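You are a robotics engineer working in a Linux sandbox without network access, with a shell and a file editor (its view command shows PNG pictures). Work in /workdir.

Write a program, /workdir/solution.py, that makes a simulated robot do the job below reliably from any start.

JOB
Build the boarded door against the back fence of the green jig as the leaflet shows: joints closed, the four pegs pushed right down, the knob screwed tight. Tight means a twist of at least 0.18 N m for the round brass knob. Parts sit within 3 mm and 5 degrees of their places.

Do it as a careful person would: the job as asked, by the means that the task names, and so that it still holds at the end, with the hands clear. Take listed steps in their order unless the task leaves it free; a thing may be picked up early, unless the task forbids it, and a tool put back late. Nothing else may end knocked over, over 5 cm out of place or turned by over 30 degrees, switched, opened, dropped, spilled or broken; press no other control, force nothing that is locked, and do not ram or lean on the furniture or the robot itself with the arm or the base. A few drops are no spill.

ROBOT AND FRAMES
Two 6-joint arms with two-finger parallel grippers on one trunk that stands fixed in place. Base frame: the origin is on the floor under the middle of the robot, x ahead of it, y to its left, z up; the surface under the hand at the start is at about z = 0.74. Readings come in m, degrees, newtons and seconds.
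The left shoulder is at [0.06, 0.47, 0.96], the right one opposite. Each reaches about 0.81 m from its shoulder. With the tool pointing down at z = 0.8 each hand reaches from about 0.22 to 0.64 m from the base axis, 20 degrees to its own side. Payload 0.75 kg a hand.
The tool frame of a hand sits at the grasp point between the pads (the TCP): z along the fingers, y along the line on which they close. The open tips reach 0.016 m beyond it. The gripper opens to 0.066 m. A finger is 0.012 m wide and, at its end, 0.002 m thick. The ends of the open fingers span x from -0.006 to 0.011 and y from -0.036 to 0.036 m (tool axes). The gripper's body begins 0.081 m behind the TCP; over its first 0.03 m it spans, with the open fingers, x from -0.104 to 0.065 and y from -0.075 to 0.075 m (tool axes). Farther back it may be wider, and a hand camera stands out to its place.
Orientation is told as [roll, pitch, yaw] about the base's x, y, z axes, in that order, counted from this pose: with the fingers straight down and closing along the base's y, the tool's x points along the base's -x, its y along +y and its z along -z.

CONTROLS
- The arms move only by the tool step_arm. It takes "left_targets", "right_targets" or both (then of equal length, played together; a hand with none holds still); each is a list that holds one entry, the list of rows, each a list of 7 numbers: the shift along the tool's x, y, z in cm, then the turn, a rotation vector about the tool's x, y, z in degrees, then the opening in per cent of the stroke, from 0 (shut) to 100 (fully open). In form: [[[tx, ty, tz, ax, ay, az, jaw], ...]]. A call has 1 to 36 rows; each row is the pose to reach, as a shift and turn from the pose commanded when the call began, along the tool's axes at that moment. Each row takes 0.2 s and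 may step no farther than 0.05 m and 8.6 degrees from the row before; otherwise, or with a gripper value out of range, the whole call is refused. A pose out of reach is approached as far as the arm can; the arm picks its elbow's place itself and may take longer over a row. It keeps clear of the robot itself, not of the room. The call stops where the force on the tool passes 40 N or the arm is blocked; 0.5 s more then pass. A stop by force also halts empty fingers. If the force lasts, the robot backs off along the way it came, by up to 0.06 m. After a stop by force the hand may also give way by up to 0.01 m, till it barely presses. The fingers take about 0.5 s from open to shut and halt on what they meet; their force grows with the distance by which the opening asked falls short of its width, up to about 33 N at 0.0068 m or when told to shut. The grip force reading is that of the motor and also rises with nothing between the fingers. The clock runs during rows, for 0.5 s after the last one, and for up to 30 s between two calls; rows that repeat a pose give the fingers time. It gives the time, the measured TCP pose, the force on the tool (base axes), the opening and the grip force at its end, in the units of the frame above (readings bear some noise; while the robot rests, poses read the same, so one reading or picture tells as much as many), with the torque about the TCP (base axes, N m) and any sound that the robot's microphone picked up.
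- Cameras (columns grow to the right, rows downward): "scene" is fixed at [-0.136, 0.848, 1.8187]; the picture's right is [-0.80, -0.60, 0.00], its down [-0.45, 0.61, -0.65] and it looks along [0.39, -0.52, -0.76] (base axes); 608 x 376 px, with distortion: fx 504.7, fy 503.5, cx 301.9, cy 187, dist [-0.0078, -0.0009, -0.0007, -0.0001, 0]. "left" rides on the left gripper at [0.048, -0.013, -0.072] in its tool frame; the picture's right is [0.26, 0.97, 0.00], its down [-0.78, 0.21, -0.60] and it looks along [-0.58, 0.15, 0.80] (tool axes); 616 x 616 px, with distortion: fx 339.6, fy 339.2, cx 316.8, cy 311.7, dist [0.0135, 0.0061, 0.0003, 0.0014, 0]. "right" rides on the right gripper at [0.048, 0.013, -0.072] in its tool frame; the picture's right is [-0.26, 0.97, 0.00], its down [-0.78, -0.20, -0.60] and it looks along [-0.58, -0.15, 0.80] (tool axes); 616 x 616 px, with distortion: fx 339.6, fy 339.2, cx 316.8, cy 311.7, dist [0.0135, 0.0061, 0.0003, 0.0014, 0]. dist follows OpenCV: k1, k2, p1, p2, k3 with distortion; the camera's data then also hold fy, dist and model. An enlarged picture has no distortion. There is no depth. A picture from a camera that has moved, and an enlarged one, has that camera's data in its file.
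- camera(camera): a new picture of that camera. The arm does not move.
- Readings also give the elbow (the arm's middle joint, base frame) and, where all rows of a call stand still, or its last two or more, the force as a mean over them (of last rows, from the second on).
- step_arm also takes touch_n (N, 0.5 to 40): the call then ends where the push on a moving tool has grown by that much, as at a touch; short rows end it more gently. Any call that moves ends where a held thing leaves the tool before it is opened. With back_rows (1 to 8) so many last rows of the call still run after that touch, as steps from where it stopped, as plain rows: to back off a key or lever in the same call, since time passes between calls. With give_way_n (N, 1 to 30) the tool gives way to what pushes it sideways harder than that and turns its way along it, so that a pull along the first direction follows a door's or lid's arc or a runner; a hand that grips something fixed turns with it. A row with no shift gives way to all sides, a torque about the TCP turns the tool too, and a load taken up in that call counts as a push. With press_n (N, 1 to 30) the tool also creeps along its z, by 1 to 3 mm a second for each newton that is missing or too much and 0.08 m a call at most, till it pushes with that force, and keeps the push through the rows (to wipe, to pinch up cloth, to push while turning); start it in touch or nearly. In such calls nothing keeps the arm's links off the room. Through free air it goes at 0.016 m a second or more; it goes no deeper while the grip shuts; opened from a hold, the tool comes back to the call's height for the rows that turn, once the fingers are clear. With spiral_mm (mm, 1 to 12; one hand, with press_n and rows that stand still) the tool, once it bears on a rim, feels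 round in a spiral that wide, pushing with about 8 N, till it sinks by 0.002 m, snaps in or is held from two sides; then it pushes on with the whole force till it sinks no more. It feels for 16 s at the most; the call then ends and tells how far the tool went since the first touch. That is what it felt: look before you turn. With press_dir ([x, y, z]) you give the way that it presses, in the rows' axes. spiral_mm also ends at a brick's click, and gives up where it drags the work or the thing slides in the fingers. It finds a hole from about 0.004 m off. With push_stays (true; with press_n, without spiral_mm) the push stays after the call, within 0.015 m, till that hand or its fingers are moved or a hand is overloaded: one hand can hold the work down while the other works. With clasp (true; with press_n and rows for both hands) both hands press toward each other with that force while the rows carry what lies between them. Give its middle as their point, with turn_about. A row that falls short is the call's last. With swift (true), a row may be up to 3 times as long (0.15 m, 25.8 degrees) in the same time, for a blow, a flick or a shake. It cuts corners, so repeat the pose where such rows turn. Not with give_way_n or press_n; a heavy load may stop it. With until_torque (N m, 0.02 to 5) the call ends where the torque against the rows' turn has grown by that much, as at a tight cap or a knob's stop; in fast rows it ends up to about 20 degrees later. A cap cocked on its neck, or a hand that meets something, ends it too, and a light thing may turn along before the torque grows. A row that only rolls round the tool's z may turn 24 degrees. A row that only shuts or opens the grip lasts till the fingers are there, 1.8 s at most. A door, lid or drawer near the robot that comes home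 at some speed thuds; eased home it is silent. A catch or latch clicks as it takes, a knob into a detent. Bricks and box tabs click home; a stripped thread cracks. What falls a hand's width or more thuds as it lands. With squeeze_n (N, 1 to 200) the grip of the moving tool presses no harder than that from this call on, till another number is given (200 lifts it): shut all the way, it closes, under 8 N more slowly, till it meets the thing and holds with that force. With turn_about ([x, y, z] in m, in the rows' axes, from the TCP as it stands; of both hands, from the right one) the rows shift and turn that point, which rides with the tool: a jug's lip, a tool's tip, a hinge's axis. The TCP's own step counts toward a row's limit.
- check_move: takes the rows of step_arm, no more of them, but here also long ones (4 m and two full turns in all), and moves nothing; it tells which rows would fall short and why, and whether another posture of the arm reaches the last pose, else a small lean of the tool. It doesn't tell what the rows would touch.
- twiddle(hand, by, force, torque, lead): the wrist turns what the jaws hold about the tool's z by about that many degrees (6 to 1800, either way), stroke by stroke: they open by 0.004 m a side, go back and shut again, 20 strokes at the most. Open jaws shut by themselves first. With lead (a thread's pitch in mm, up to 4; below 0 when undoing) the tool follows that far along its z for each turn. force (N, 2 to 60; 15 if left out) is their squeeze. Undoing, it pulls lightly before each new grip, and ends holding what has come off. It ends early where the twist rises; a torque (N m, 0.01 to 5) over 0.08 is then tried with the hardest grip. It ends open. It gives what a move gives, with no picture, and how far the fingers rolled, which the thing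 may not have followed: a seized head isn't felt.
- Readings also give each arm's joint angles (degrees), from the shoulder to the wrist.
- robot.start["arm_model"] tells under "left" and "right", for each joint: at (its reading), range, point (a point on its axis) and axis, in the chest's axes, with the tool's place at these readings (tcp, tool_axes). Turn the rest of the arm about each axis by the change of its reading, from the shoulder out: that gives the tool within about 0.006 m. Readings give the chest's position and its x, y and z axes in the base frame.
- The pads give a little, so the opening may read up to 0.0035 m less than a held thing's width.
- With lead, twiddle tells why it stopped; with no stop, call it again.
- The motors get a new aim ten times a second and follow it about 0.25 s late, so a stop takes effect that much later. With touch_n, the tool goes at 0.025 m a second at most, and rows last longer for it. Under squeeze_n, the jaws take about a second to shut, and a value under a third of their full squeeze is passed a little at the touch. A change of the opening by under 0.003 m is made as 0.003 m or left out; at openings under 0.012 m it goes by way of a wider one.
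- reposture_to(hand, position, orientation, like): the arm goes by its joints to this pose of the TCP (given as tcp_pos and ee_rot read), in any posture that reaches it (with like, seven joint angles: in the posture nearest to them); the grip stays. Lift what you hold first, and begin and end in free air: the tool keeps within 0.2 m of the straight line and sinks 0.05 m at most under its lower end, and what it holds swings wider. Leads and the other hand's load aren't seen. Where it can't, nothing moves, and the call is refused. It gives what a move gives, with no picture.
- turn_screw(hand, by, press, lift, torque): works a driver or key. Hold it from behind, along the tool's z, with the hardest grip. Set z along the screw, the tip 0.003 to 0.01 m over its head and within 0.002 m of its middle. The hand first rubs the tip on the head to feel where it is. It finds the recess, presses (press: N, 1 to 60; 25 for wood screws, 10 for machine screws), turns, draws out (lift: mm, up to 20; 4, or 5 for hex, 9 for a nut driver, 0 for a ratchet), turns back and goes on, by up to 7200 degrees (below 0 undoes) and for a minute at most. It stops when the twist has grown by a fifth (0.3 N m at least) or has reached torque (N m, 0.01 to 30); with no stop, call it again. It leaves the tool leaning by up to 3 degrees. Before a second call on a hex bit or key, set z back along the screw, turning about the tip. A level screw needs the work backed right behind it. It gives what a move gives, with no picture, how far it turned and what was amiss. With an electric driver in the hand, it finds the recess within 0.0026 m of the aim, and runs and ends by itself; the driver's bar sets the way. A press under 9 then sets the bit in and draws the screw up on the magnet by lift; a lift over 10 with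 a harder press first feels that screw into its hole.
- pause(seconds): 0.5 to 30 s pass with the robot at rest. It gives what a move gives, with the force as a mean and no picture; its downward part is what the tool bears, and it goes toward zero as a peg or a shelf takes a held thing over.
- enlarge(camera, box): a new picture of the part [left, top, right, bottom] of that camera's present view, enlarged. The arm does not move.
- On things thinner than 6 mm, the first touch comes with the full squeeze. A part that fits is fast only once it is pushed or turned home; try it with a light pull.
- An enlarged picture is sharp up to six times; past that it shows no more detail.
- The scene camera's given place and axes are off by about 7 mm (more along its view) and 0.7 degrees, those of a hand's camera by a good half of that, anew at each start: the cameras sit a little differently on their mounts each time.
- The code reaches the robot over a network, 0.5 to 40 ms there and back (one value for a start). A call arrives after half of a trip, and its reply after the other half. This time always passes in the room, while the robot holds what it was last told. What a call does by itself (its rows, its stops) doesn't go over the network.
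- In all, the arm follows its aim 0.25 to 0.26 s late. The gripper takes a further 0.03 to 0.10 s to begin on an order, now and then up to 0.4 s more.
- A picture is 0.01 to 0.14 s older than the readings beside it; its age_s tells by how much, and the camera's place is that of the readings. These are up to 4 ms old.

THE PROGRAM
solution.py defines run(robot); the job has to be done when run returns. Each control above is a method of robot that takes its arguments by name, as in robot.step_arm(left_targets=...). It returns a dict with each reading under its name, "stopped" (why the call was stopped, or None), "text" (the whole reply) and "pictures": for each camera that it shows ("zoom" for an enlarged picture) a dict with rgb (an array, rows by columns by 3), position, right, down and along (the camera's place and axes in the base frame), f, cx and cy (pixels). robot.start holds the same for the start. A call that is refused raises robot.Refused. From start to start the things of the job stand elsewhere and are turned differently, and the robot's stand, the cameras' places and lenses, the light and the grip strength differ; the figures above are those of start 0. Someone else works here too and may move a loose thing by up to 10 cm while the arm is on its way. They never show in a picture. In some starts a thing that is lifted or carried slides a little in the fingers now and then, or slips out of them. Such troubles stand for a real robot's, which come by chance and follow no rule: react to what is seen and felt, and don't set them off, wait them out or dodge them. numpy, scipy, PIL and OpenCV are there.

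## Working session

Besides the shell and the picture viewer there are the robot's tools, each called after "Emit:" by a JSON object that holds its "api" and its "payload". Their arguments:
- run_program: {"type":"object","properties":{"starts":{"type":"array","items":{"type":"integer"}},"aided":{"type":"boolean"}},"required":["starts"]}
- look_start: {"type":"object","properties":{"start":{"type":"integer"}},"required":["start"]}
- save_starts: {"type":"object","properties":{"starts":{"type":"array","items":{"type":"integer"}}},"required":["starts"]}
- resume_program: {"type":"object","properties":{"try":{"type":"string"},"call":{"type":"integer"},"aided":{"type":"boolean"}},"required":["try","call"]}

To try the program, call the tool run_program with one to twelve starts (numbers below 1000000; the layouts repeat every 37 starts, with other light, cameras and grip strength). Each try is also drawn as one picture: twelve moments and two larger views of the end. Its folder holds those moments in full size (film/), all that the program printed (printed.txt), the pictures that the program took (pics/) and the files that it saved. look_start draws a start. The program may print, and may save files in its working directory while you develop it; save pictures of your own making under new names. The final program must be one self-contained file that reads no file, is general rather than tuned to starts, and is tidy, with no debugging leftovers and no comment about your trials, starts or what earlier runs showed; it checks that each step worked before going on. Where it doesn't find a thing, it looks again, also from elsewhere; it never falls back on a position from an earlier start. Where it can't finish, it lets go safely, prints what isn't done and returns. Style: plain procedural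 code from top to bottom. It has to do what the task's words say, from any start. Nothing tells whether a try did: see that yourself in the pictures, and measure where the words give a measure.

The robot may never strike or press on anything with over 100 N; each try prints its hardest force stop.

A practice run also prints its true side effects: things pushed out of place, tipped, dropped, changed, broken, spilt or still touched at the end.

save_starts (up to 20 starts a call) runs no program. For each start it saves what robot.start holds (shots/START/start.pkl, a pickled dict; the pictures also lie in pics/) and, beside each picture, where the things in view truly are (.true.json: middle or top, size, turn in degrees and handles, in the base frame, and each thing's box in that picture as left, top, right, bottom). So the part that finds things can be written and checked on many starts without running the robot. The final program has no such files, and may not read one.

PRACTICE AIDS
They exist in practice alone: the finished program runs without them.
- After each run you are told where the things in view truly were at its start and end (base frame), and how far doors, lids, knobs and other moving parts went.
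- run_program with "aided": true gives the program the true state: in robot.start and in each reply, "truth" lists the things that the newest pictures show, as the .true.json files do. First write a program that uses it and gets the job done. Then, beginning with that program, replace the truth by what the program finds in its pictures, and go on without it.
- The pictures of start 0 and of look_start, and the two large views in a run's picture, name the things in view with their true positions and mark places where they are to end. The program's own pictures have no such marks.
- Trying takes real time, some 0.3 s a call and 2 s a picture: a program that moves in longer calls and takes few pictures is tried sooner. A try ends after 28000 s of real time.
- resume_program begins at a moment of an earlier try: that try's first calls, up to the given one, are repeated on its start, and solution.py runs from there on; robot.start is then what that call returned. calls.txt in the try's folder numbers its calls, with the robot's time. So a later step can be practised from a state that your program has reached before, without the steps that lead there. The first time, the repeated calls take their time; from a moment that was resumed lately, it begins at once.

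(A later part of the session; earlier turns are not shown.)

```bash
cd /workdir; cat src/70_bars.py
```

```text
# ----------------------------------------------------------- picking things up

OPENINGS = [(0, 58 * MM), (0.2, 53 * MM), (0.6, 49 * MM), (1.2, 46 * MM)]


def plan_grip(name, grips, routes):
    """Costs, hands, grips and openings that suit a bar's place, each with its best route."""
    world, pose, options = obstacles([name]), pose_of(name), []
    for hand in HANDS:
        for cost, grip in grips:
            if strain(hand, pose @ grip) == np.inf:
                continue
            here, opening = min((trouble_at(hand, pose @ grip, opening, world, 3.5 * MM) + extra, opening)
                                for extra, opening in OPENINGS)
            there, route = min((sum(trouble_at(hand, place @ grip, OPENINGS[-1][1], world)
                                    for place in route), i) for i, route in enumerate(routes))
            cramped = gaps(apply(pose @ grip, finger_points(opening)), world).min() < 1.5 * MM
            options.append((cost + here + there + 5 * cramped, hand, grip, opening, route))
    return options


def bar_grips(name):
    """Grips to carry a bar with: near its middle, leaning along it, and either way round."""
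    best = 48 * SIDE[name.split()[0]] if 'rail' in name else 0
    return [(((along - best) / 35) ** 2 + (lean / 35) ** 2,
             tool_at(np.array([along, 0, 6.5 + abs(lean) / 20]) * MM, yaw, lean * DEG))
            for along in ([best] if best else range(-45, 46, 15))
            for lean in range(-35, 36, 7) for yaw in (0, np.pi)]


def drag_grips(name):
    """Grips that will do to drag a bar: anywhere along it, shallow, or tilted across it."""
    reach, _, top = SHAPES[name]['solids'][0]['corners'].max(0) / MM - [12, 0, 0]
    return [((along / 150) ** 2 + (lean / 45) ** 2 + extra,
             tool_at(np.array([along, 0, height]) * MM, yaw, lean * DEG, roll * DEG))
            for along in np.linspace(-reach, reach, 9) for lean in range(-36, 37, 12) for yaw in (0, np.pi)
            for extra, roll, height in ((0, 0, 7), (0.5, 0, top - 5.5), (1, -12, 10.5), (1, 12, 10.5))]


def close_on(hand, name):
    """Shut the jaws on a thing, and make sure that they stop at its width."""
    set_jaws(hand, 0)
    call('pause', seconds=0.5)
    if not -4.5 * MM < arms[hand]['opening'] - SHAPES[name]['size'][1] < 3 * MM:
        raise Trouble('the fingers missed the ' + name)
    pose = inverse(tool_pose(hand)) @ pose_of(name)
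    pose[1, 3] -= apply(pose, SHAPES[name]['size'][2] * 0.7 * UP)[1]
    anchor(name, tool_pose(hand) @ pose, spread(1.2, 1.5), hand)
    things[name]['taken_from'] = pose_of(name)


def see_in_hand(view, name):
    """Measure a held thing, allowing for its having slid in the fingers."""
    doubts = [spread(0.2, 0.3), spread(2, 4), spread(np.array([SHAPES[name]['size'][0] * 50 + 3, 4, 4]), 10)]
    if not track_best(view, name, [(None, doubt) for doubt in doubts]):
        raise Trouble('the %s is not seen in the hand' % name)


def let_go(hand, name, opening, doubt):
    pose = pose_of(name)
    set_jaws(hand, opening)
    anchor(name, pose, doubt)


def lay_flat(name, height, doubt):
    pose = pose_of(name)
    anchor(name, frame([*pose[:2, 3], height], rz(heading(pose))), doubt)


# ------------------------------------------------------------------- the bars
# For each: its place and yaws in the jig, the x from which it comes in, the x at
# which it is set down before its joint, and how far the hand can slide it.

BARS = {
    'plain stile': dict(x=-20, y=0, yaws=[90], start=-172, down=-105, held=-37),
    'left rail': dict(x=-100, y=110, yaws=[180], start=-165, down=-135, held=-100),
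    'right rail': dict(x=-100, y=-110, yaws=[0], start=-165, down=-135, held=-100),
    'first pale board': dict(x=-60, y=0, yaws=[90, -90], start=-216, down=-186, held=-77),
    'dark board': dict(x=-100, y=0, yaws=[90, -90], start=-216, down=-186, held=-117),
    'last pale board': dict(x=-140, y=0, yaws=[90, -90], start=-216, down=-186, held=-157),
    'studded stile': dict(x=-180, y=0, yaws=[-90], start=-226, down=-218, held=-196),
}
AHEAD = np.array([1.0, 0.0, 0.0])


def built_before(name):
    return list(BARS)[:list(BARS).index(name)]


def lane(name):
    """The y in the jig at which a bar meets those that are already there."""
    if name == 'plain stile':
        return 0.0
    if 'rail' in name:
        return BARS[name]['y'] + jig_place('plain stile')[1]
    return (jig_place('left rail', (60, 0, 0))[1] + jig_place('right rail', (-60, 0, 0))[1]) / 2


def grip_bar(hand, name, grip, opening):
    """Check from above that a bar is still there, and shut the jaws on it."""
    travel(hand, raised(pose_of(name) @ grip, 45 * MM))
    set_jaws(hand, opening)
    view = look(hand)
    track(view, [other for other in things if other != name])
    if not track_loose(view, name):
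        raise Trouble('the %s is not there' % name)
    go(hand, raised(pose_of(name) @ grip, 20 * MM), 1.2 * MM)
    go(hand, pose_of(name) @ grip, 2 * MM, 12 * MM)
    close_on(hand, name)


def plan_shift(hand, name, grip, routes):
    """A place where a bar has room and is in easy reach: a free drag away, or on the jig's plate."""
    world, pose, options = obstacles([name]), pose_of(name), []
    outline = SHAPES[name]['points'][SHAPES[name]['points'][:, 2] == 0] + 6 * MM * UP
    beside = MM * np.array([(x, y, 8) for x in (-48, 0, 48) for y in (-30, 30)])
    next_grips = [(taker, other) for taker in HANDS for cost, other in bar_grips(name)[::3]
                  if cost + min(sum(strain(taker, place @ other) for place in route) for route in routes) < 2.5]

    def dragged(move):
        pivot = (pose @ grip)[:3, 3]
        return frame(pivot + [*move[:2], 0], rz(move[2])) @ frame(-pivot) @ pose

    moves = RANDOM.normal(size=(3000, 3)) * [0.1, 0.1, 35 * DEG] * RANDOM.uniform(0.05, 1.1, (3000, 1))
    places = [(np.linalg.norm(move * [10, 10, 1]), dragged(move), move) for move in moves]
    if np.all(np.abs(apply(grip, TIP)) < np.array([62, 1, 8]) * MM):
        places += [(3, in_jig(x, y, 0, yaw), None)
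                   for x, y, yaw in RANDOM.uniform([-200, -70, -180], [-100, 70, 180], (600, 3))]
    for cost, place, move in places:
        x, y, _ = (place - pose_of('jig'))[:3, 3]
        if x > -0.27 and abs(y) < 0.48 and strain(hand, place @ grip) < 1.5:
            cost += 8 - gaps(apply(place, beside), world).min() / MM
            cost += 3 * min([strain(taker, place @ other) for taker, other in next_grips]
                            + [15 * np.linalg.norm(place[:3, 3] - SHOULDER[hand])])
            options.append((cost, place, move))
    least = min(gaps(apply(pose, outline), world).min() - 0.5 * MM, 5 * MM)
    for _, place, move in sorted(options, key=lambda option: option[0]):
        way = [place] if move is None else (dragged(share * move) for share in np.linspace(1, 0, 25))
        if all(gaps(apply(step, outline), world).min() > least
               and trouble_at(hand, step @ grip, 44 * MM, world, 0) < 4 for step in way):
            return place
    raise Trouble('there is no room for the ' + name)


def make_room(name, routes):
    """Bring a bar that lies hard against something, or far off, to a better place."""
    hand, grip, opening, _ = cheapest(plan_grip(name, drag_grips(name), [[]]), 'reach the ' + name)
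    place = plan_shift(hand, name, grip, routes)
    grip_bar(hand, name, grip, opening)
    note('drag', hand, grip[:3, 3] / MM, opening / MM, (place - pose_of(name))[:3, 3] / MM)
    ground = PLATE if place[2, 3] > TABLE + 6 * MM else TABLE
    if ground == PLATE:
        travel(hand, holding_at(hand, name, raised(place, 15 * MM)))
        see_in_hand(look(hand), name)
    glide(hand, holding_at(hand, name, raised(place, 1.2 * MM)), 6 * MM)
    let_go(hand, name, 56 * MM, lying(3, 3))
    lay_flat(name, ground, lying(3, 3))
    go(hand, raised(tool_pose(hand), 35 * MM), pace=12 * MM)
    find_again(name)


def take_bar(name):
    """Grip a bar so that it can be brought into its lane; gives the hand and the yaw for that."""
    bar = BARS[name]
    for shifts in range(4):
        routes = [[in_jig(x, lane(name), 0, yaw) for x in (bar['start'], bar['down'] + 19)]
                  for yaw in bar['yaws']]
        options = plan_grip(name, bar_grips(name), routes)
        note('grip', name, min([option[0] for option in options], default=99.0))
        if any(option[0] < 6 for option in options) or pose_of(name)[2, 3] > TABLE + 5 * MM or shifts == 3:
            break
        make_room(name, routes)
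    hand, grip, opening, route = cheapest(options, 'take the ' + name)
    grip_bar(hand, name, grip, opening)
    return hand, bar['yaws'][route]


def holding_at(hand, name, place):
    """The tool's pose that brings a held thing to that place."""
    return place @ inverse(pose_of(name)) @ tool_pose(hand)


def skew_of(name):
    """By how many degrees a bar is turned from the way it belongs, and that yaw."""
    return min(((wrap(heading(pose_of(name)) - heading(in_jig(0, 0, 0, yaw))) / DEG, yaw)
                for yaw in BARS[name]['yaws']), key=lambda pair: abs(pair[0]))


def engaged(name):
    """Whether a bar lies in its lane and has entered its joint."""
    x, y, z = jig_place(name)
    return x > BARS[name]['down'] + 12 and abs(y - lane(name)) < 6 and abs(z) < 3 and abs(skew_of(name)[0]) < 9


def in_lane(hand, name, x, aside=0.0, z=-1.0, skew=0.0):
    """The tool's pose that brings a held bar to that x in its lane."""
    return holding_at(hand, name, in_jig(x, lane(name) + aside, z, skew_of(name)[1] + skew))


def draw_out(hand, name):
    """Free a held bar that is caught in its lane; a wedged board is turned on until it is loose."""
    (x, y, z), skew = jig_place(name), skew_of(name)[0]
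    if BARS[name]['down'] < x < 0 and abs(y - lane(name)) < 15 and abs(z) < 3 and abs(skew) < 30:
        wedged = 'board' in name and abs(skew) > 9
        glide(hand, in_lane(hand, name, x - 40, 0, 0, 38 * np.sign(skew)) if wedged
              else in_lane(hand, name, BARS[name]['down'] - 3, z=0), 4 * MM)


def lay_in_lane(hand, name, yaw):
    """Set a held bar down before its joint, and take it again lying flat."""
    bar, fixed = BARS[name], ['jig'] + built_before(name)
    for height in (36, 12):
        travel(hand, holding_at(hand, name, in_jig(bar['start'], lane(name), height, yaw)), 3 * MM)
        view = look(hand)
        track(view, fixed)
        see_in_hand(view, name)
    go(hand, in_lane(hand, name, bar['start'], z=4), 1.2 * MM)
    glide(hand, in_lane(hand, name, bar['down'], z=3), 8 * MM)
    glide(hand, in_lane(hand, name, bar['down'], z=0.5), 3 * MM)
    let_go(hand, name, 46 * MM, lying(1.5, 1))
    lay_flat(name, PLATE, lying(1.5, 1))
    track(look(hand), fixed + [name])
    close_on(hand, name)
    note('down', jig_place(name) - [0, lane(name), 0])


def enter(hand, name):
    """Bring a held bar through the mouth of its joint; says whether it went in.

    A board goes in with one end first, and bears on that rail while the other end follows."""
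    down = BARS[name]['down']
    for side, wider in ((1, 0), (-1, 0), (1, 1.3), (-1, 1.3), (1, 2.6)):
        side *= SIDE[hand]
        stages = ([(-3.5, 1.5 + wider, 5), (7, 1.5 + wider, 5), (7.5, -3 - wider, 5), (19, -2.5, 0)]
                  if 'board' in name else [(1, 0.7 + wider, 0), (19, 0.7 + wider, 0)])
        for ahead, aside, skew in stages:
            glide(hand, in_lane(hand, name, down + ahead, side * aside, skew=side * skew), 3 * MM,
                  (ahead > 10) * AHEAD)
            note('enter', side, wider, jig_place(name) - [0, lane(name), 0], skew_of(name)[0], arms[hand]['force'])
        if jig_place(name)[0] > down + 14:
            return True
        glide(hand, in_lane(hand, name, down), 3 * MM)
    return False


def slide_in(hand, name):
    """Slide a held bar into its joint as far as the hand can go, and let go."""
    bar, moving = BARS[name], enter(hand, name)
    deepest = max([x for x in np.arange(bar['held'], bar['down'], -5)
                   if strain(hand, in_lane(hand, name, x)) < 1.2], default=bar['down'])
    while moving and jig_place(name)[0] < deepest - 2.5:
        x = jig_place(name)[0]
        glide(hand, in_lane(hand, name, min(deepest, x + 32)), 5 * MM, AHEAD)
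        note('stroke', jig_place(name) - [0, lane(name), 0], arms[hand]['force'])
        moving = jig_place(name)[0] > x + 0.7 * min(deepest - x, 32)
    if 'rail' in name and engaged(name):
        glide(hand, in_lane(hand, name, jig_place(name)[0] + 2), MM, 10 * AHEAD)
    glide(hand, in_lane(hand, name, jig_place(name)[0], 2 * np.sign(bar['y'])), MM)
    let_go(hand, name, 47 * MM, lying(1.5, 1))
    lay_flat(name, PLATE, lying(2, 1))
    go(hand, raised(tool_pose(hand), 35 * MM))


def plan_push(name, start, end, top, square):
    """The hand, opening and poses for a push; two spread fingertips keep a bar square."""
    world, options = obstacles([name]), []
    for hand in HANDS:
        for count in range(400):
            opening = 62 * MM * (square and count < 100)
            axes = (rz(heading(pose_of('jig'))) @ ry(RANDOM.uniform(-42, 42) * DEG) @ rz(count * np.pi) @ DOWN
                    if opening else random_axes(42 * DEG))
            tips = finger_points(opening, np.linspace(0, 0.8, 17)) @ axes.T
            lift = 6.5 * MM - tips[:, 2].min()
            low = tips[tips[:, 2] + lift < top * MM]
            nose = low[low[:, 0] > low[:, 0].max() - MM].mean(0) * [1, not opening, 0]
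            poses = [frame(in_jig(x, start[1])[:3, 3] + lift * UP - nose, axes)
                     for x in (start[0] - 8, end)]
            cost = trouble_at(hand, poses[0], opening, world) + strain(hand, poses[1])
            cost += 2 * axes[0, 1] ** 2 + ((axes[0, 2] - 0.3) / 0.4) ** 2 + 5 * (square and not opening)
            cost += 2 * axes[1, 2] ** 2 + 0.3 * distance_to(hand, poses[0])
            options.append((cost, hand, opening, *poses))
    return cheapest(options, 'push the ' + name)


def push(name, start, end, top, squeeze, square=False):
    """Push a bar at a point of its near face, in jig millimetres; gives how far it fell short."""
    hand, opening, behind, home = plan_push(name, start, end, top, square)
    travel(hand, raised(behind, 25 * MM))
    set_jaws(hand, opening)
    go(hand, behind, 2 * MM, 12 * MM)
    short = home[0, 3] - tool_pose(hand)[0, 3]
    for rest in np.arange(short - 30 * MM, -35 * MM, -25 * MM).clip(-1.5 * MM):
        glide(hand, shifted(home, -rest * AHEAD), 6 * MM, AHEAD)
        short = home[0, 3] - tool_pose(hand)[0, 3]
        note('push', hand, opening / MM, (tool_pose(hand)[:3, 3] - home[:3, 3]) / MM, arms[hand]['force'])
        if rest < 0 or short > rest + 9 * MM:
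            break
    if squeeze and short < 6 * MM:
        glide(hand, shifted(home, (3 * MM - short) * AHEAD), MM, squeeze * AHEAD)
        note('squeeze', hand, (tool_pose(hand)[:3, 3] - home[:3, 3]) / MM, arms[hand]['force'])
        short = home[0, 3] - tool_pose(hand)[0, 3]
    glide(hand, shifted(tool_pose(hand), -8 * MM * AHEAD), 4 * MM)
    go(hand, raised(tool_pose(hand), 30 * MM), 4 * MM)
    return short / MM


def track_in_jig(view, name):
    """Track a bar that may have shifted in its lane; a fit beyond its place is a false one."""
    before = pose_of(name)
    if track_loose(view, name) and jig_place(name)[0] < BARS[name]['x'] + 2.5:
        return True
    anchor(name, before, lying(2, 1))
    return False


def inspect(name):
    """Measure a bar that is in the jig, together with those that are there before it."""
    names = built_before(name) + [name]
    for other in names:
        loosen(other, lying(1, 0.5))
    for _ in range(4):
        view = look_at(corners_of(*names), 0.26)
        seen = track(view, ['jig'] + names, 0.7)
        seen += [other for other in names if other not in seen and track_in_jig(view, other)]
        if name in seen:
            return
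    raise Trouble('the %s is not where it was put' % name)


def shortfalls(name):
    """How far from home a cross bar is 70 mm to the left and to the right of its middle."""
    places = np.array([jig_place(name, (along, 0, 0)) for along in (-70, 70)])
    return BARS[name]['x'] - places[np.argsort(-places[:, 1]), 0]


def seat_bar(name):
    """Push a cross bar home: at its middle while it is square, else at the end that lags."""
    bar, top = BARS[name], SHAPES[name]['size'][2] / MM
    for _ in range(8):
        short = shortfalls(name)
        if short.max() < 1.5:
            return
        if not engaged(name):
            break
        side = np.sign(short[0] - short[1]) * (np.ptp(short) > min(6, short.min() + 1))
        behind, goal = (short.max(), max(0, short.min() - 3)) if side else (short.mean() + np.ptp(short) / 4, 0)
        left = goal + max(0, push(name, (bar['x'] - 20 - behind, lane(name) + 70 * side),
                                  bar['x'] - 20 - goal, top, 0 if goal > 2 else 12, not side))
        short = np.array([short[0] if side < 0 else left, short[1] if side > 0 else left])
        anchor(name, in_jig(bar['x'] - short.mean(), lane(name), 0,
                            skew_of(name)[1] + (short[0] - short[1]) / 140 / DEG), lying(2, 1.5))
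        inspect(name)
        note('seat', side, behind, goal, left, '->', shortfalls(name))
    raise Trouble('the %s does not go home' % name)


def seat_rail(name):
    """Push a rail home by its free tenon."""
    for _ in range(4):
        x, y, _ = jig_place(name)
        note('rail', x - jig_place('plain stile')[0], y - lane(name))
        if x > BARS[name]['x'] - 1.5:
            return
        if not engaged(name):
            break
        left = push(name, (x - 90, y), BARS[name]['x'] - 90, 13, 12)
        anchor(name, in_jig(BARS[name]['x'] - max(0, left), y, 0, skew_of(name)[1]), lying(2, 1.5))
        inspect(name)
    raise Trouble('the %s does not go home' % name)


def fit_bar(name):
    if not engaged(name):
        hand, yaw = take_bar(name)
        draw_out(hand, name)
        lay_in_lane(hand, name, yaw)
        slide_in(hand, name)
    inspect(name)
    (seat_rail if 'rail' in name else seat_bar)(name)
```

```bash
cd /workdir; cat src/80_round.py src/90_job.py; cat dev/wrap.py dev/x5.py dev/x8.py dev/pp.py
```

```text
# ------------------------------------------------- the pegs, the rose, the knob
# For each kind: the height at which the pads take it, how far the tips may go
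# past that point, and how wide the jaws open for it.

ROUND = {
    'peg': dict(height=28, overlaps=[4, 1], opening=26),
    'rose': dict(height=2.5, overlaps=[3], opening=50),
    'knob': dict(height=21, overlaps=[9], opening=46),
}
HOLES = [('plain stile', 110), ('plain stile', -110), ('studded stile', -110), ('studded stile', 110)]
SPINS = [frame(axes=rz(angle * DEG)) for angle in range(0, 360, 15)]


def kind_of(name):
    return ROUND[name.split()[0]]


def round_grips(name):
    """Grips on a round thing, with their costs and leans; the knob sits on the tool's axis."""
    kind, grips = kind_of(name), []
    for lean in (0, 4, 7, *range(-50, 51, 10), -55, 55):
        for overlap in kind['overlaps']:
            axes = ry(-lean * DEG) @ DOWN
            pad = TIP * [name != 'knob' or abs(lean) > 7, 0, 1] - overlap * MM * UP
            cost = (lean / 27) ** 2 + 0.5 * (kind['overlaps'][0] - overlap) + (-35 < lean < -5) + 2.2 * (lean == 7)
            grips.append((cost, lean, frame(kind['height'] * MM * UP - axes @ pad, axes)))
    return grips


def best_spin(hand, name, place, grip, world):
    """The cost and the pose of the best way round to hold a round thing at a place."""
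    opening = kind_of(name)['opening'] * MM
    poses = sorted((place @ spin @ grip for spin in SPINS), key=lambda pose: strain(hand, pose))
    cost, pose = min(((trouble_at(hand, pose, opening, world), pose) for pose in poses[:12]),
                     key=lambda option: option[0])
    stretched = np.exp((JOINT_LOW[2] - readings_for(hand, pose)[2]) / (9 * DEG))
    return cost + (6 if name == 'knob' else 0.5) * stretched, pose


def plan_round(name, place, most_lean):
    """The hand and tool pose to take a thing with, and a stand if it must go by one."""
    world, pose = obstacles([name]), pose_of(name)
    choices = [(hand, *grip) for hand in HANDS for grip in round_grips(name)]
    extra = np.array([cost for _, cost, _, _ in choices])

    def costs_at(where):
        return np.array([best_spin(hand, name, where, grip, world)[0] for hand, _, _, grip in choices])

    take = costs_at(pose) + extra
    put = costs_at(place) + [0 if abs(lean) <= most_lean else np.inf for _, _, lean, _ in choices]
    options = [((take + put).min(), (take + put).argmin(), None)]
    for stand in [in_jig(-234, y) for y in (-70, 0, 70)] if options[0][0] > 3 else []:
        there = costs_at(stand)
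        options.append(((take + there).min() + (there + put + extra).min() + 1,
                        (take + there).argmin(), stand))
    note('plan', name, [(round(o[0], 1), *choices[o[1]][0:3:2]) for o in options])
    choice, stand = cheapest(options, 'move the ' + name)
    hand, _, _, grip = choices[choice]
    return hand, best_spin(hand, name, pose, grip, world)[1], stand


def take_round(hand, name, tool):
    grip = inverse(pose_of(name)) @ tool
    back = np.r_[0, 0, -1.0]

    def above(distance):
        pose = pose_of(name) @ grip
        return shifted(pose, distance * MM * unit(pose[:3, :3] @ back + UP))

    travel(hand, above(35))
    set_jaws(hand, (kind_of(name)['opening'] + 14) * MM)
    view = look(hand)
    track(view, [other for other in things if other != name])
    if not track_best(view, name, [(None, lying(1.5, 0)), (None, spread(3, 4))], 0.7):
        raise Trouble('the %s is not there' % name)
    set_jaws(hand, kind_of(name)['opening'] * MM)
    go(hand, above(16), 1.8 * MM)
    go(hand, above(0), 1.3 * MM, 8 * MM)
    close_on(hand, name)
    glide(hand, raised(tool_pose(hand), 22 * MM), 6 * MM)


def carrying(hand, name, point):
    """The tool's pose that brings a held thing upright, with its foot at that point."""
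    pose = pose_of(name)
    return holding_at(hand, name, frame(point, turn_between(pose[:3, 2], UP) @ pose[:3, :3]))


def bring_over(hand, name, target, below):
    """Hold a round thing just over the point that target() gives on the things below."""
    grip = inverse(pose_of(name)) @ tool_pose(hand)
    tool = best_spin(hand, name, frame(target()), grip, obstacles())[1]
    beyond = unit(-tool[:3, 0] * [1, 1, 0]) * (SHAPES[name]['size'][0] - 10 * MM)
    travel(hand, in_reach(hand, shifted(tool, beyond + 14 * MM * UP)))
    loosen_door(lying(1.5, 0.4))
    for height in (7, 3):
        view = look(hand)
        track(view, ['jig', *below], 0.5)
        see_in_hand(view, name)
        note('over', name, (pose_of(name)[:3, 3] - target()) / MM, np.arccos(pose_of(name)[2, 2]) / DEG)
        go(hand, carrying(hand, name, target() + height * MM * UP), 1.5 * MM, 6 * MM)


def stand_up(hand, name, stand):
    """Stand a thing on the jig's plate, to take it afresh."""
    bring_over(hand, name, lambda: stand[:3, 3], [])
    glide(hand, carrying(hand, name, stand[:3, 3] - 0.7 * MM * UP), 1.5 * MM)
    let_go(hand, name, kind_of(name)['opening'] * MM, lying(1.5, 0))
    lay_flat(name, PLATE, lying(1.5, 0))
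    go(hand, raised(tool_pose(hand), 25 * MM), pace=10 * MM)


def fetch(name, place, most_lean=60):
    """Get a round thing into a hand that can bring it to its place."""
    for _ in range(3):
        hand, tool, stand = plan_round(name, place, most_lean)
        take_round(hand, name, tool)
        if stand is None:
            return hand
        stand_up(hand, name, stand)
    raise Trouble('no good grip on the ' + name)


def lower_in(hand, name, mouth, below, enough):
    """Dip a held thing at the mouth of its seat until it goes in that many millimetres."""
    for offsets in ([0, 0, 1.2, -1.2], [0, 1.2j, -1.2j, 0], [2, -2, 2j, -2j], [0, 0, 0, 0]):
        bring_over(hand, name, mouth, below)
        for offset in offsets:
            aside = offset * np.exp(1j * heading(tool_pose(hand)))
            point = mouth() + np.array([aside.real, aside.imag, 0]) * MM
            if offset or np.linalg.norm(pose_of(name)[:3, 3] - point - 3 * MM * UP) > MM:
                go(hand, carrying(hand, name, point + 3 * MM * UP), 0.9 * MM, 4 * MM)
            a = (pose_of(name)[:3, 3] - mouth()) / MM
            glide(hand, carrying(hand, name, point - (enough + 3) * MM * UP), 2 * MM)
            note('  dip', a, '->', (pose_of(name)[:3, 3] - mouth()) / MM, arms[hand]['force'])
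            if pose_of(name)[2, 3] < mouth()[2] - enough * MM:
                return
            glide(hand, carrying(hand, name, point + 5 * MM * UP), 4 * MM)
    raise Trouble('the %s does not go in' % name)


def stile_of(name):
    return HOLES[PEGS.index(name)][0] if name in PEGS else 'studded stile'


def seat_of(name, rise=0.0):
    """The point so many millimetres over that at which the foot of a round thing belongs."""
    x, y, z = (HOLES[PEGS.index(name)][1], 5, 0) if name in PEGS else (0, 0, 20 if name == 'rose' else 25)
    return apply(pose_of(stile_of(name)), np.array([x, y, z + rise]) * MM)


def near_seat(name):
    x, y, z = (pose_of(name)[:3, 3] - seat_of(name)) / MM
    return np.hypot(x, y) < 9 and z < (17 if name in PEGS else 13) and pose_of(name)[2, 2] > 0.95


def loosen_door(doubt):
    """Allow for the door's having slid on the plate, all in one piece."""
    parts = [name for name in things if name.split()[0] in ROUND and 'block' not in name
             and not things[name]['held_by'] and near_seat(name)]
    loosen('studded stile', doubt)
    for name in built_before('studded stile') + parts:
        fasten(name, pose_of(name), lying(0.5, 0.2), 'studded stile')


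def see_on_seat(name, hand=None):
    """How many millimetres a thing that was let go stands over its seat; infinite if it is not there."""
    stile = stile_of(name)
    for count in range(3):
        around = seat_of(name, 20) + 25 * MM * np.r_[np.eye(3), -np.eye(3)]
        view = look(hand) if hand and not count else look_at(around, 0.15, 50 * DEG)
        del things[name]
        loosen_door(lying(1 + 2 * count, 0.3))
        track(view, ['jig', *BARS], 0.55)
        for rise, doubt in ((0, 2), (11, 4), (5, 6)):
            fasten(name, frame(seat_of(name, rise)), spread(np.array([0.4, 0.4, doubt]), 0.2 + rise / 8), stile)
            if track(view, [name], 0.7):
                note('rise', name, (pose_of(name)[:3, 3] - seat_of(name)) / MM)
                return (pose_of(name)[2, 3] - seat_of(name)[2]) / MM
    anchor(name, frame(seat_of(name, 45)), lying(9, 0))
    return np.inf


def close_joints(side):
    """Press the door toward the back fence, in line with the rail on that side."""
    push('studded stile', (min(-200, jig_place('studded stile')[0] - 20), 80 * side), -200, 20, 12)


def tap(name):
    """Push a peg down with shut fingertips; gives the hand that did it."""
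    world, options = obstacles([name]), []
    for hand in HANDS:
        for lean in range(0, 51, 10):
            axes = ry(-lean * DEG) @ DOWN
            grip = frame(36 * MM * UP - axes @ (TIP + [3.5 * MM * (lean > 0), 0, 0]), axes)
            cost, pose = best_spin(hand, name, frame(pose_of(name)[:3, 3]), grip, world)
            options.append((cost + (lean / 27) ** 2, hand, pose))
    hand, pose = cheapest(options, 'push down ' + name)
    travel(hand, raised(pose, 12 * MM))
    set_jaws(hand, 0)
    go(hand, raised(pose, 4 * MM), 1.2 * MM, 4 * MM)
    glide(hand, raised(pose, PLATE - pose_of(name)[2, 3]), 2 * MM, -15 * UP)
    note('tap', (tool_pose(hand)[:3, 3] - pose[:3, 3]) / MM, arms[hand]['force'])
    go(hand, raised(pose, 12 * MM), pace=6 * MM)
    set_jaws(hand, 30 * MM)
    return hand


def fit_peg(name):
    hand = None
    if not near_seat(name):
        hand = fetch(name, frame(seat_of(name)))
        lower_in(hand, name, lambda: seat_of(name, 20), [stile_of(name)], 3.5)
        foot = np.r_[pose_of(name)[:2, 3], PLATE] + 0.7 * MM * AHEAD
        glide(hand, carrying(hand, name, foot), 3 * MM, 1.5 * AHEAD - UP)
        note('  down', (pose_of(name)[:3, 3] - seat_of(name)) / MM, arms[hand]['force'])
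        let_go(hand, name, 30 * MM, lying(1, 0))
        go(hand, raised(tool_pose(hand), 22 * MM), pace=10 * MM)
    for attempt in range(4):
        rise = see_on_seat(name, hand)
        if rise < 0.8:
            return
        if rise == np.inf:
            break
        if rise > 5 or attempt:
            close_joints(np.sign(jig_place(name)[1]))
        hand = tap(name)
    raise Trouble('the %s does not go right down' % name)


def fit_rose(name):
    hand = None
    if not near_seat(name) or see_on_seat(name) > 3:
        hand = fetch(name, frame(seat_of(name, 5)))
        lower_in(hand, name, lambda: seat_of(name, 15), ['studded stile'], 3)
        foot = np.r_[pose_of(name)[:2, 3], seat_of(name, 4)[2]] + 0.5 * MM * AHEAD
        glide(hand, carrying(hand, name, foot), 2 * MM)
        note('  down', (pose_of(name)[:3, 3] - seat_of(name)) / MM, arms[hand]['force'])
        let_go(hand, name, 50 * MM, lying(1, 0))
        go(hand, raised(tool_pose(hand), 25 * MM), pace=10 * MM)
    if see_on_seat(name, hand) > 3:
        raise Trouble('the rose is not down on the stile')


def on_knob(hand):
    """The tool's pose on the knob's axis, as upright as the arm can reach, rolled as it is."""
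    pose = in_reach(hand, frame(pose_of('knob')[:3, 3] + 28 * MM * UP, DOWN))
    return pose @ frame(axes=rz(arms[hand]['q'][5] - readings_for(hand, pose)[5]))


def twist_felt(hand, angle):
    """Roll the wrist to an angle in degrees; gives the torque against it."""
    roll_to(hand, angle * DEG)
    return -arms[hand]['moment'] @ tool_pose(hand)[:3, 2]


def take_knob_afresh(hand, idle):
    """Open, roll back, look, and grip the knob again; notes the wrist's own friction in idle."""
    if held_by(hand):
        let_go(hand, 'knob', 44 * MM, lying(1, 0))
    roll_to(hand, -168 * DEG)
    idle += [twist_felt(hand, angle) for angle in (-162, -156)]
    view = look(hand)
    loosen_door(lying(2, 0.3))
    fasten('knob', frame([*seat_of('knob')[:2], pose_of('knob')[2, 3]]),
           spread(np.array([0.3, 0.3, 1.5]), 0.2), 'studded stile')
    if 'knob' not in track(view, ['jig', 'studded stile', 'knob'], 0.55):
        raise Trouble('the knob is not on the stud')
    if off_by(hand, on_knob(hand)) > 1.5 * MM:
        go(hand, on_knob(hand), 1.3 * MM, 4 * MM)
    close_on(hand, 'knob')


def tight(twists):
    """Whether the last readings are well over the 0.18 N m that is asked for."""
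    return len(twists) >= 3 and np.mean(twists[-3:]) > 0.25


def screw_knob(hand):
    """Turn the knob, stroke by stroke, until it is down and tight; the pads slip before the thread strips."""
    idle, arms[hand]['squeeze'] = [], 26
    for _ in range(14):
        take_knob_afresh(hand, idle)
        rise, felt = (pose_of('knob')[2, 3] - seat_of('knob')[2]) / MM, []
        angle = arms[hand]['aim'][5] / DEG
        while angle < 160 and len(felt) < 7 and not tight(felt):
            angle = min(160, angle + (5 if felt else 16 if rise < 1.6 else 80))
            twist_now = twist_felt(hand, angle) - np.mean(idle)
            felt = felt + [twist_now] if twist_now > 0.11 else []
            if felt: note('   twist', angle, twist_now * 100, (pose_of('knob')[:3, 3] - seat_of('knob')) / MM)
        note('knob', rise, angle, np.mean(idle) * 100, np.array(felt) * 100, jig_place('studded stile'))
        if tight(felt) and rise < 2:
            break
        if len(felt) == 7:
            arms[hand]['squeeze'] += 5
    else:
        raise Trouble('the knob does not come tight')
    arms[hand]['squeeze'] = 200
    let_go(hand, 'knob', 50 * MM, lying(1, 0))
    go(hand, raised(tool_pose(hand), 30 * MM), pace=10 * MM)


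def fit_knob(name):
    if near_seat(name):
        hand = min(HANDS, key=lambda hand: np.linalg.norm(seat_of(name) - SHOULDER[hand]))
        travel(hand, raised(on_knob(hand), 30 * MM))
        set_jaws(hand, 44 * MM)
        go(hand, on_knob(hand), 2 * MM, 6 * MM)
    else:
        hand = fetch(name, frame(seat_of(name, 7)), 7)
        lower_in(hand, name, lambda: seat_of(name, 10), ['studded stile', 'rose'], 2.5)
        see_in_hand(look(hand), name)
        if not near_seat(name):
            raise Trouble('the knob is beside the stud')
        roll_to(hand, min(160 * DEG, arms[hand]['aim'][5] + 110 * DEG))
    screw_knob(hand)
    if see_on_seat(name, hand) > 1.5:
        raise Trouble('the knob is not down on the rose')


# ------------------------------------------------------------------- the job

def put_down(hand, name):
    """Set a thing down that is still in the fingers after a step has failed."""
    if name in BARS and pose_of(name)[2, 3] > PLATE + 5 * MM:
        place = things[name]['taken_from']
        travel(hand, holding_at(hand, name, raised(place, 20 * MM)))
        glide(hand, holding_at(hand, name, place), 5 * MM)
    elif name not in BARS and not near_seat(name):
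        stand_up(hand, name, in_jig(-234, 70 * SIDE[hand]))


def free_hands():
    """Put down what the hands hold and bring both to rest."""
    for hand in sorted(HANDS, key=lambda hand: -off_by(hand, rest_pose(hand))):
        call('pause', seconds=1)
        for name in held_by(hand):
            width = SHAPES[name]['size'][1]
            try:
                if arms[hand]['opening'] > width - 5 * MM:
                    put_down(hand, name)
            except Trouble as trouble:
                print('While putting down the %s, %s.' % (name, trouble))
            if held_by(hand):
                let_go(hand, name, width + 8 * MM, lying(5, 5))
        if arms[hand]['jaw'] == 0:
            set_jaws(hand, arms[hand]['opening'] + 6 * MM)
        glide(hand, raised(tool_pose(hand), 40 * MM), 10 * MM)
        cruise(hand, rest_pose(hand))
        wake(hand)


def locate(name):
    """See where a thing has got to after a failure; a round one may have stayed on its seat."""
    if name not in BARS:
        loosen_door(lying(4, 1))
        near = name in things and np.linalg.norm(pose_of(name)[:3, 3] - seat_of(name)) < 35 * MM
        if near and see_on_seat(name) < np.inf:
            return
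    find_again(name)


def persist(step, name):
    """Do a step with a thing; after a failure, find the thing again and start the step anew."""
    bumps.clear()
    failures = 0
    while failures < 7:
        try:
            if failures:
                free_hands()
            if failures or name not in things:
                locate(name)
            return step(name)
        except Trouble as trouble:
            print('The %s takes another try: %s.' % (name, trouble))
            failures += 1 if name in things else 3
    raise Trouble('the %s could not be fitted' % name)


def close_door():
    """Press the finished door against the back fence, and measure that it is there."""
    for _ in range(3):
        for side in (1, -1):
            close_joints(side)
        loosen_door(lying(4, 1))
        inspect('studded stile')
        if shortfalls('studded stile').max() < 2:
            return
    raise Trouble('the door does not lie against the back fence')


STEPS = ([(fit_bar, name) for name in BARS] + [(fit_peg, name) for name in PEGS]
         + [(fit_rose, 'rose'), (fit_knob, 'knob')])


def run(robot):
    link['robot'], to_do = robot, list(STEPS)
    for hand in HANDS:
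        start_arm(hand, robot.start)
    try:
        for hand in HANDS:
            wake(hand)
        survey()
        while to_do:
            persist(*to_do[0])
            del to_do[0]
        close_door()
        print('The door is built.')
    except Trouble as trouble:
        print('Stopped, because %s.  Not fitted: %s.' % (trouble, ', '.join(name for _, name in to_do) or 'nothing'))
    try:
        free_hands()
    except Trouble as trouble:
        print('The hands are not at rest: %s.' % trouble)

# ======================= development wrapper =======================
import pickle, time, os
np.set_printoptions(precision=1, suppress=True, linewidth=200)
DEV = dict(calls=0, pics=0, t=0, truth={})
def ab(n): return ''.join(w[0] for w in n.split())
def note(*a): trace('#', *a)
def trace(*a):
    with open('trace.txt', 'a') as f: print('c%d t%.0f' % (DEV['calls'], DEV['t']), *[('%.1f' % x if isinstance(x, float) else x) for x in a], file=f)
_call = call
def call(control, **k):
    r = _call(control, **k); DEV['calls'] += 1; DEV['t'] = r.get('t', DEV['t'])
    if control == 'camera':
        DEV['pic'] = r['pictures'][k['camera']]
        for t in r.get('truth') or []: DEV['truth'][len(DEV['truth'])] = t
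        DEV['seen'] = r.get('truth')
    if r.get('stopped'): trace('STOP', r['stopped'])
    for l in r['text'].split('\n'):
        if 'sound' in l.lower() or 'heard' in l.lower(): trace(l)
    DEV['reply'] = r
    if DEV['calls'] > DEV.get('limit', 1400): raise RuntimeError('too many calls')
    return r
def snapshot():
    return dict(state=state.copy(), covariance=covariance.copy(), arms=arms, things=things, slots=slots, rnd=RANDOM.bit_generator.state, calls=DEV['calls'], memory=globals().get('memory'))
def restore(d):
    state[:] = d['state']; covariance[:] = d['covariance']; RANDOM.bit_generator.state = d['rnd']
    for a, b in ((arms, 'arms'), (things, 'things'), (slots, 'slots')): a.clear(); a.update(d[b])
    if d.get('memory') is not None: memory.clear(); memory.update(d['memory'])
    DEV['calls'] = d['calls']
def door_truth():
    T = {}
    for t in DEV.get('seen') or []:
        c = apply(inverse(pose_of('jig')), t['centre']) / MM
        if ('stile' in t['name'] or 'rail' in t['name']) and abs(c[1]) < 130: T[ab(t['name']) + '+-'[int(c[1] < -50)]] = round(c[0], 1)
    return ' '.join('%s%.0f' % i for i in T.items())
def checkpoint(tag):
    d = snapshot(); d['recent'] = []
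    pickle.dump(d, open('cp_%s.pkl' % tag.replace(' ', '_'), 'wb')); trace('# done', tag, door_truth())
def overlay(view, scale=1.3):
    im = cv2.resize(view['rgb'].clip(0, 255).astype(np.uint8), None, fx=scale, fy=scale, interpolation=cv2.INTER_CUBIC)
    sc = scene_in(view, things)
    for s, C in sc:
        for u, v in (visible_edges(view, s, C, sc)[1] + .5) * scale - .5: cv2.circle(im, (int(u * 16), int(v * 16)), 10, (255, 0, 255), -1, cv2.LINE_AA, 4)
    return np.ascontiguousarray(im[::-1, ::-1, ::-1])
_look = look
def look(hand):
    v = _look(hand); DEV['pics'] += 1; v['n'] = DEV['calls']
    d = snapshot(); d['arms'] = {h: {k: x for k, x in a.items() if k != 'window'} for h, a in arms.items()}
    d['covariance'] = d['covariance'].astype(np.float64)
    pickle.dump(dict(d, hand=hand, pic=DEV['pic'], seen=DEV['seen']), open('look%04d.pkl' % v['n'], 'wb'))
    return v
_measure = measure
def measure(view, names):
    f = _measure(view, names); trace('  v%d' % view.get('n', 0), ' '.join('%s:%.2f' % (ab(n), x) for n, x in zip(names, f['found'])), '/%.0f' % f['surprise']); return f
_track = track
def track(view, *a, **k):
    r = _track(view, *a, **k); cv2.imwrite('o%04d.jpg' % view.get('n', 0), overlay(view))
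    if DEV.get('seen') and view.get('n') == DEV['calls']:
        out = []
        for n in r:
            if n == 'jig': continue
            c = apply(pose_of(n), SHAPES[n]['size'][2] / 2 * UP); t = min(DEV['seen'], key=lambda t: np.linalg.norm(c[:2] - t['centre'][:2]))
            if np.linalg.norm(c[:2] - t['centre'][:2]) < .015: out.append('%s(%.1f,%.1f)' % (ab(n), *((c - t['centre'])[:2] / MM)))
        if out: trace('    err', *out)
    return r
_track_best = track_best
def track_best(view, name, *a, **k):
    r = _track_best(view, name, *a, **k); cv2.imwrite('o%04d.jpg' % view.get('n', 0), overlay(view)); return r
_glide = glide
def glide(h, T, *a, **k):
    _glide(h, T, *a, **k)
    trace('glide', h, T[:3, 3] / MM, 'miss', (tool_pose(h)[:3, 3] - T[:3, 3]) / MM, np.linalg.norm(untwist(inverse(T) @ tool_pose(h))[3:]) / DEG, 'F', arms[h]['force'], 'o', arms[h]['opening'] / MM)
def truth_poses(truth):
    out={}; pegs=list(PEGS); jy = pose_of('jig')[1, 3]
    for t in truth:
        c=np.array(t['centre']); y=t['yaw']*DEG; n=t['name']; p=np.r_[c[:2],t['foot_top_z'][0]]
        if n=='plain stile': out[n]=frame(p,rz(y+np.pi))
        elif n=='studded stile': out[n]=frame(p,rz(y))
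        elif n=='door rail': out['left rail' if c[1]>jy else 'right rail']=frame(p,rz(y-np.pi/2))
        elif n=='dark door board': out['dark board']=frame(p,rz(y))
        elif n=='pale door board': out['first pale board' if c[1]>jy else 'last pale board']=frame(p,rz(y))
        elif n in('peg block','knob block'): out[n]=frame(p,rz(y))
        elif n=='walnut peg' and t['tilt']==0: out[pegs.pop(0)]=frame(p)
        elif n=='brass knob rose' and 'rose' in SHAPES: out['rose']=frame(p)
        elif n=='round brass knob' and 'knob' in SHAPES: out['knob']=frame(p)
    return out
def seen_truth(): return list({(t['name'], tuple(t['centre'])): t for t in DEV['truth'].values()}.values())
def report(names):
    note(' '.join('%s(%.1f,%.1f,%.1f)' % (ab(n), *jig_place(n)[:2], wrap(heading(pose_of(n)) - heading(pose_of('jig'))) / DEG) for n in names))
def resume(robot, path):
    link['robot'] = robot; d = pickle.load(open('/workdir/runs/' + path, 'rb')); restore(d); glances[:] = d['recent']
_send = send
def send(h, aims):
    try: _send(h, aims)
    finally:
        with open('sends.pkl', 'ab') as f:
            a = arms[h]; pickle.dump(dict(n=DEV['calls'], hand=h, aim=aims[-1], q=a['q'], F=a['force'], M=a['moment'], ways=a.get('ways'), learnt=a['learnt'].copy()), f)
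def resume_look(robot, run, n):
    link['robot'] = robot; w = pickle.load(open('/workdir/runs/%s/cp_survey.pkl' % run, 'rb'))['arms']
    restore(pickle.load(open('/workdir/runs/%s/look%04d.pkl' % (run, n), 'rb')))
    for h in HANDS: arms[h]['window'] = w[h]['window']
    DEV['limit'] = DEV['calls'] + 450

def vs_truth(names):
    TR = seen_truth(); out = []
    for n in names:
        if n not in things or n == 'jig' or not TR: continue
        P = pose_of(n); c = apply(P, SHAPES[n]['size'][2] / 2 * UP + [.0965 * (n == 'leaflet'), 0, 0]); t = min(TR, key=lambda t: np.linalg.norm(c[:2] - t['centre'][:2]))
        y = {'plain stile': 180, 'studded stile': 0, 'door rail': -90}.get(t['name']); e = np.linalg.norm(c[:2] - t['centre'][:2]) / MM
        bad = (y is not None and abs(wrap(heading(P) - (t['yaw'] + y) * DEG)) > 1) or ('stile' in n and n != t['name'])
        out.append('%s%.0f%s' % (ab(n), e, '!!' * int(bad)))
    return ' '.join(out)
_survey = survey
def survey():
    _survey(); checkpoint('survey'); print('  ', vs_truth(things), 'pics', DEV['pics'], 'cpu %.0f' % time.process_time(), 'MB', resource.getrusage(resource.RUSAGE_SELF).ru_maxrss // 1024)
import resource
_persist = persist
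def persist(step, name):
    trace('=====', name); _persist(step, name); checkpoint(name)
def run(robot):
    resume_look(robot, '030_start16', 810)
    del things['knob']; anchor('knob', frame(seat_of('knob', 45)), lying(9, 0))
    try:
        find_again('knob'); print('found', pose_of('knob')[:3, 3] / MM, pose_of('knob')[:3, 2] * 100, DEV['calls'])
        checkpoint('found')
        fit_knob('knob'); close_door(); free_hands(); print('done')
    except Trouble as t: print(t)
exec(open('/workdir/dev/lib.py').read())
def load(path):
    global D
    D=d=pickle.load(open(path,'rb')); n=len(state); state[:]=d['state'][:n]; covariance[:]=d['covariance'][:n,:n]
    for a,b in ((arms,'arms'),(things,'things'),(slots,'slots')): a.clear(); a.update(d[b])
    for h in HANDS: arms[h].setdefault('table',np.zeros(3))
    if 'pic' in d: return make_view(d['hand'],d['pic'])
```

```bash
cd /workdir; ./mk x5; tail -5 solution.py; ls runs | tail -12; df -h . | tail -1; free -m
```

```text
    _survey(); checkpoint('survey'); print('  ', vs_truth(things), 'pics', DEV['pics'], 'cpu %.0f' % time.process_time(), 'MB', resource.getrusage(resource.RUSAGE_SELF).ru_maxrss // 1024)
import resource
_persist = persist
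def persist(step, name):
    trace('=====', name); _persist(step, name); checkpoint(name)
028_start2
028_start7
028_start8
029_start11
030_start10
030_start11
030_start15
030_start16
030_start17
030_start18
030_start8
031_start16
/dev/vda        252G  9.7G   72G  12% /
               total        used        free      shared  buff/cache   available
Mem:            3984         368        3231          13         630        3615
Swap:              0           0           0
```

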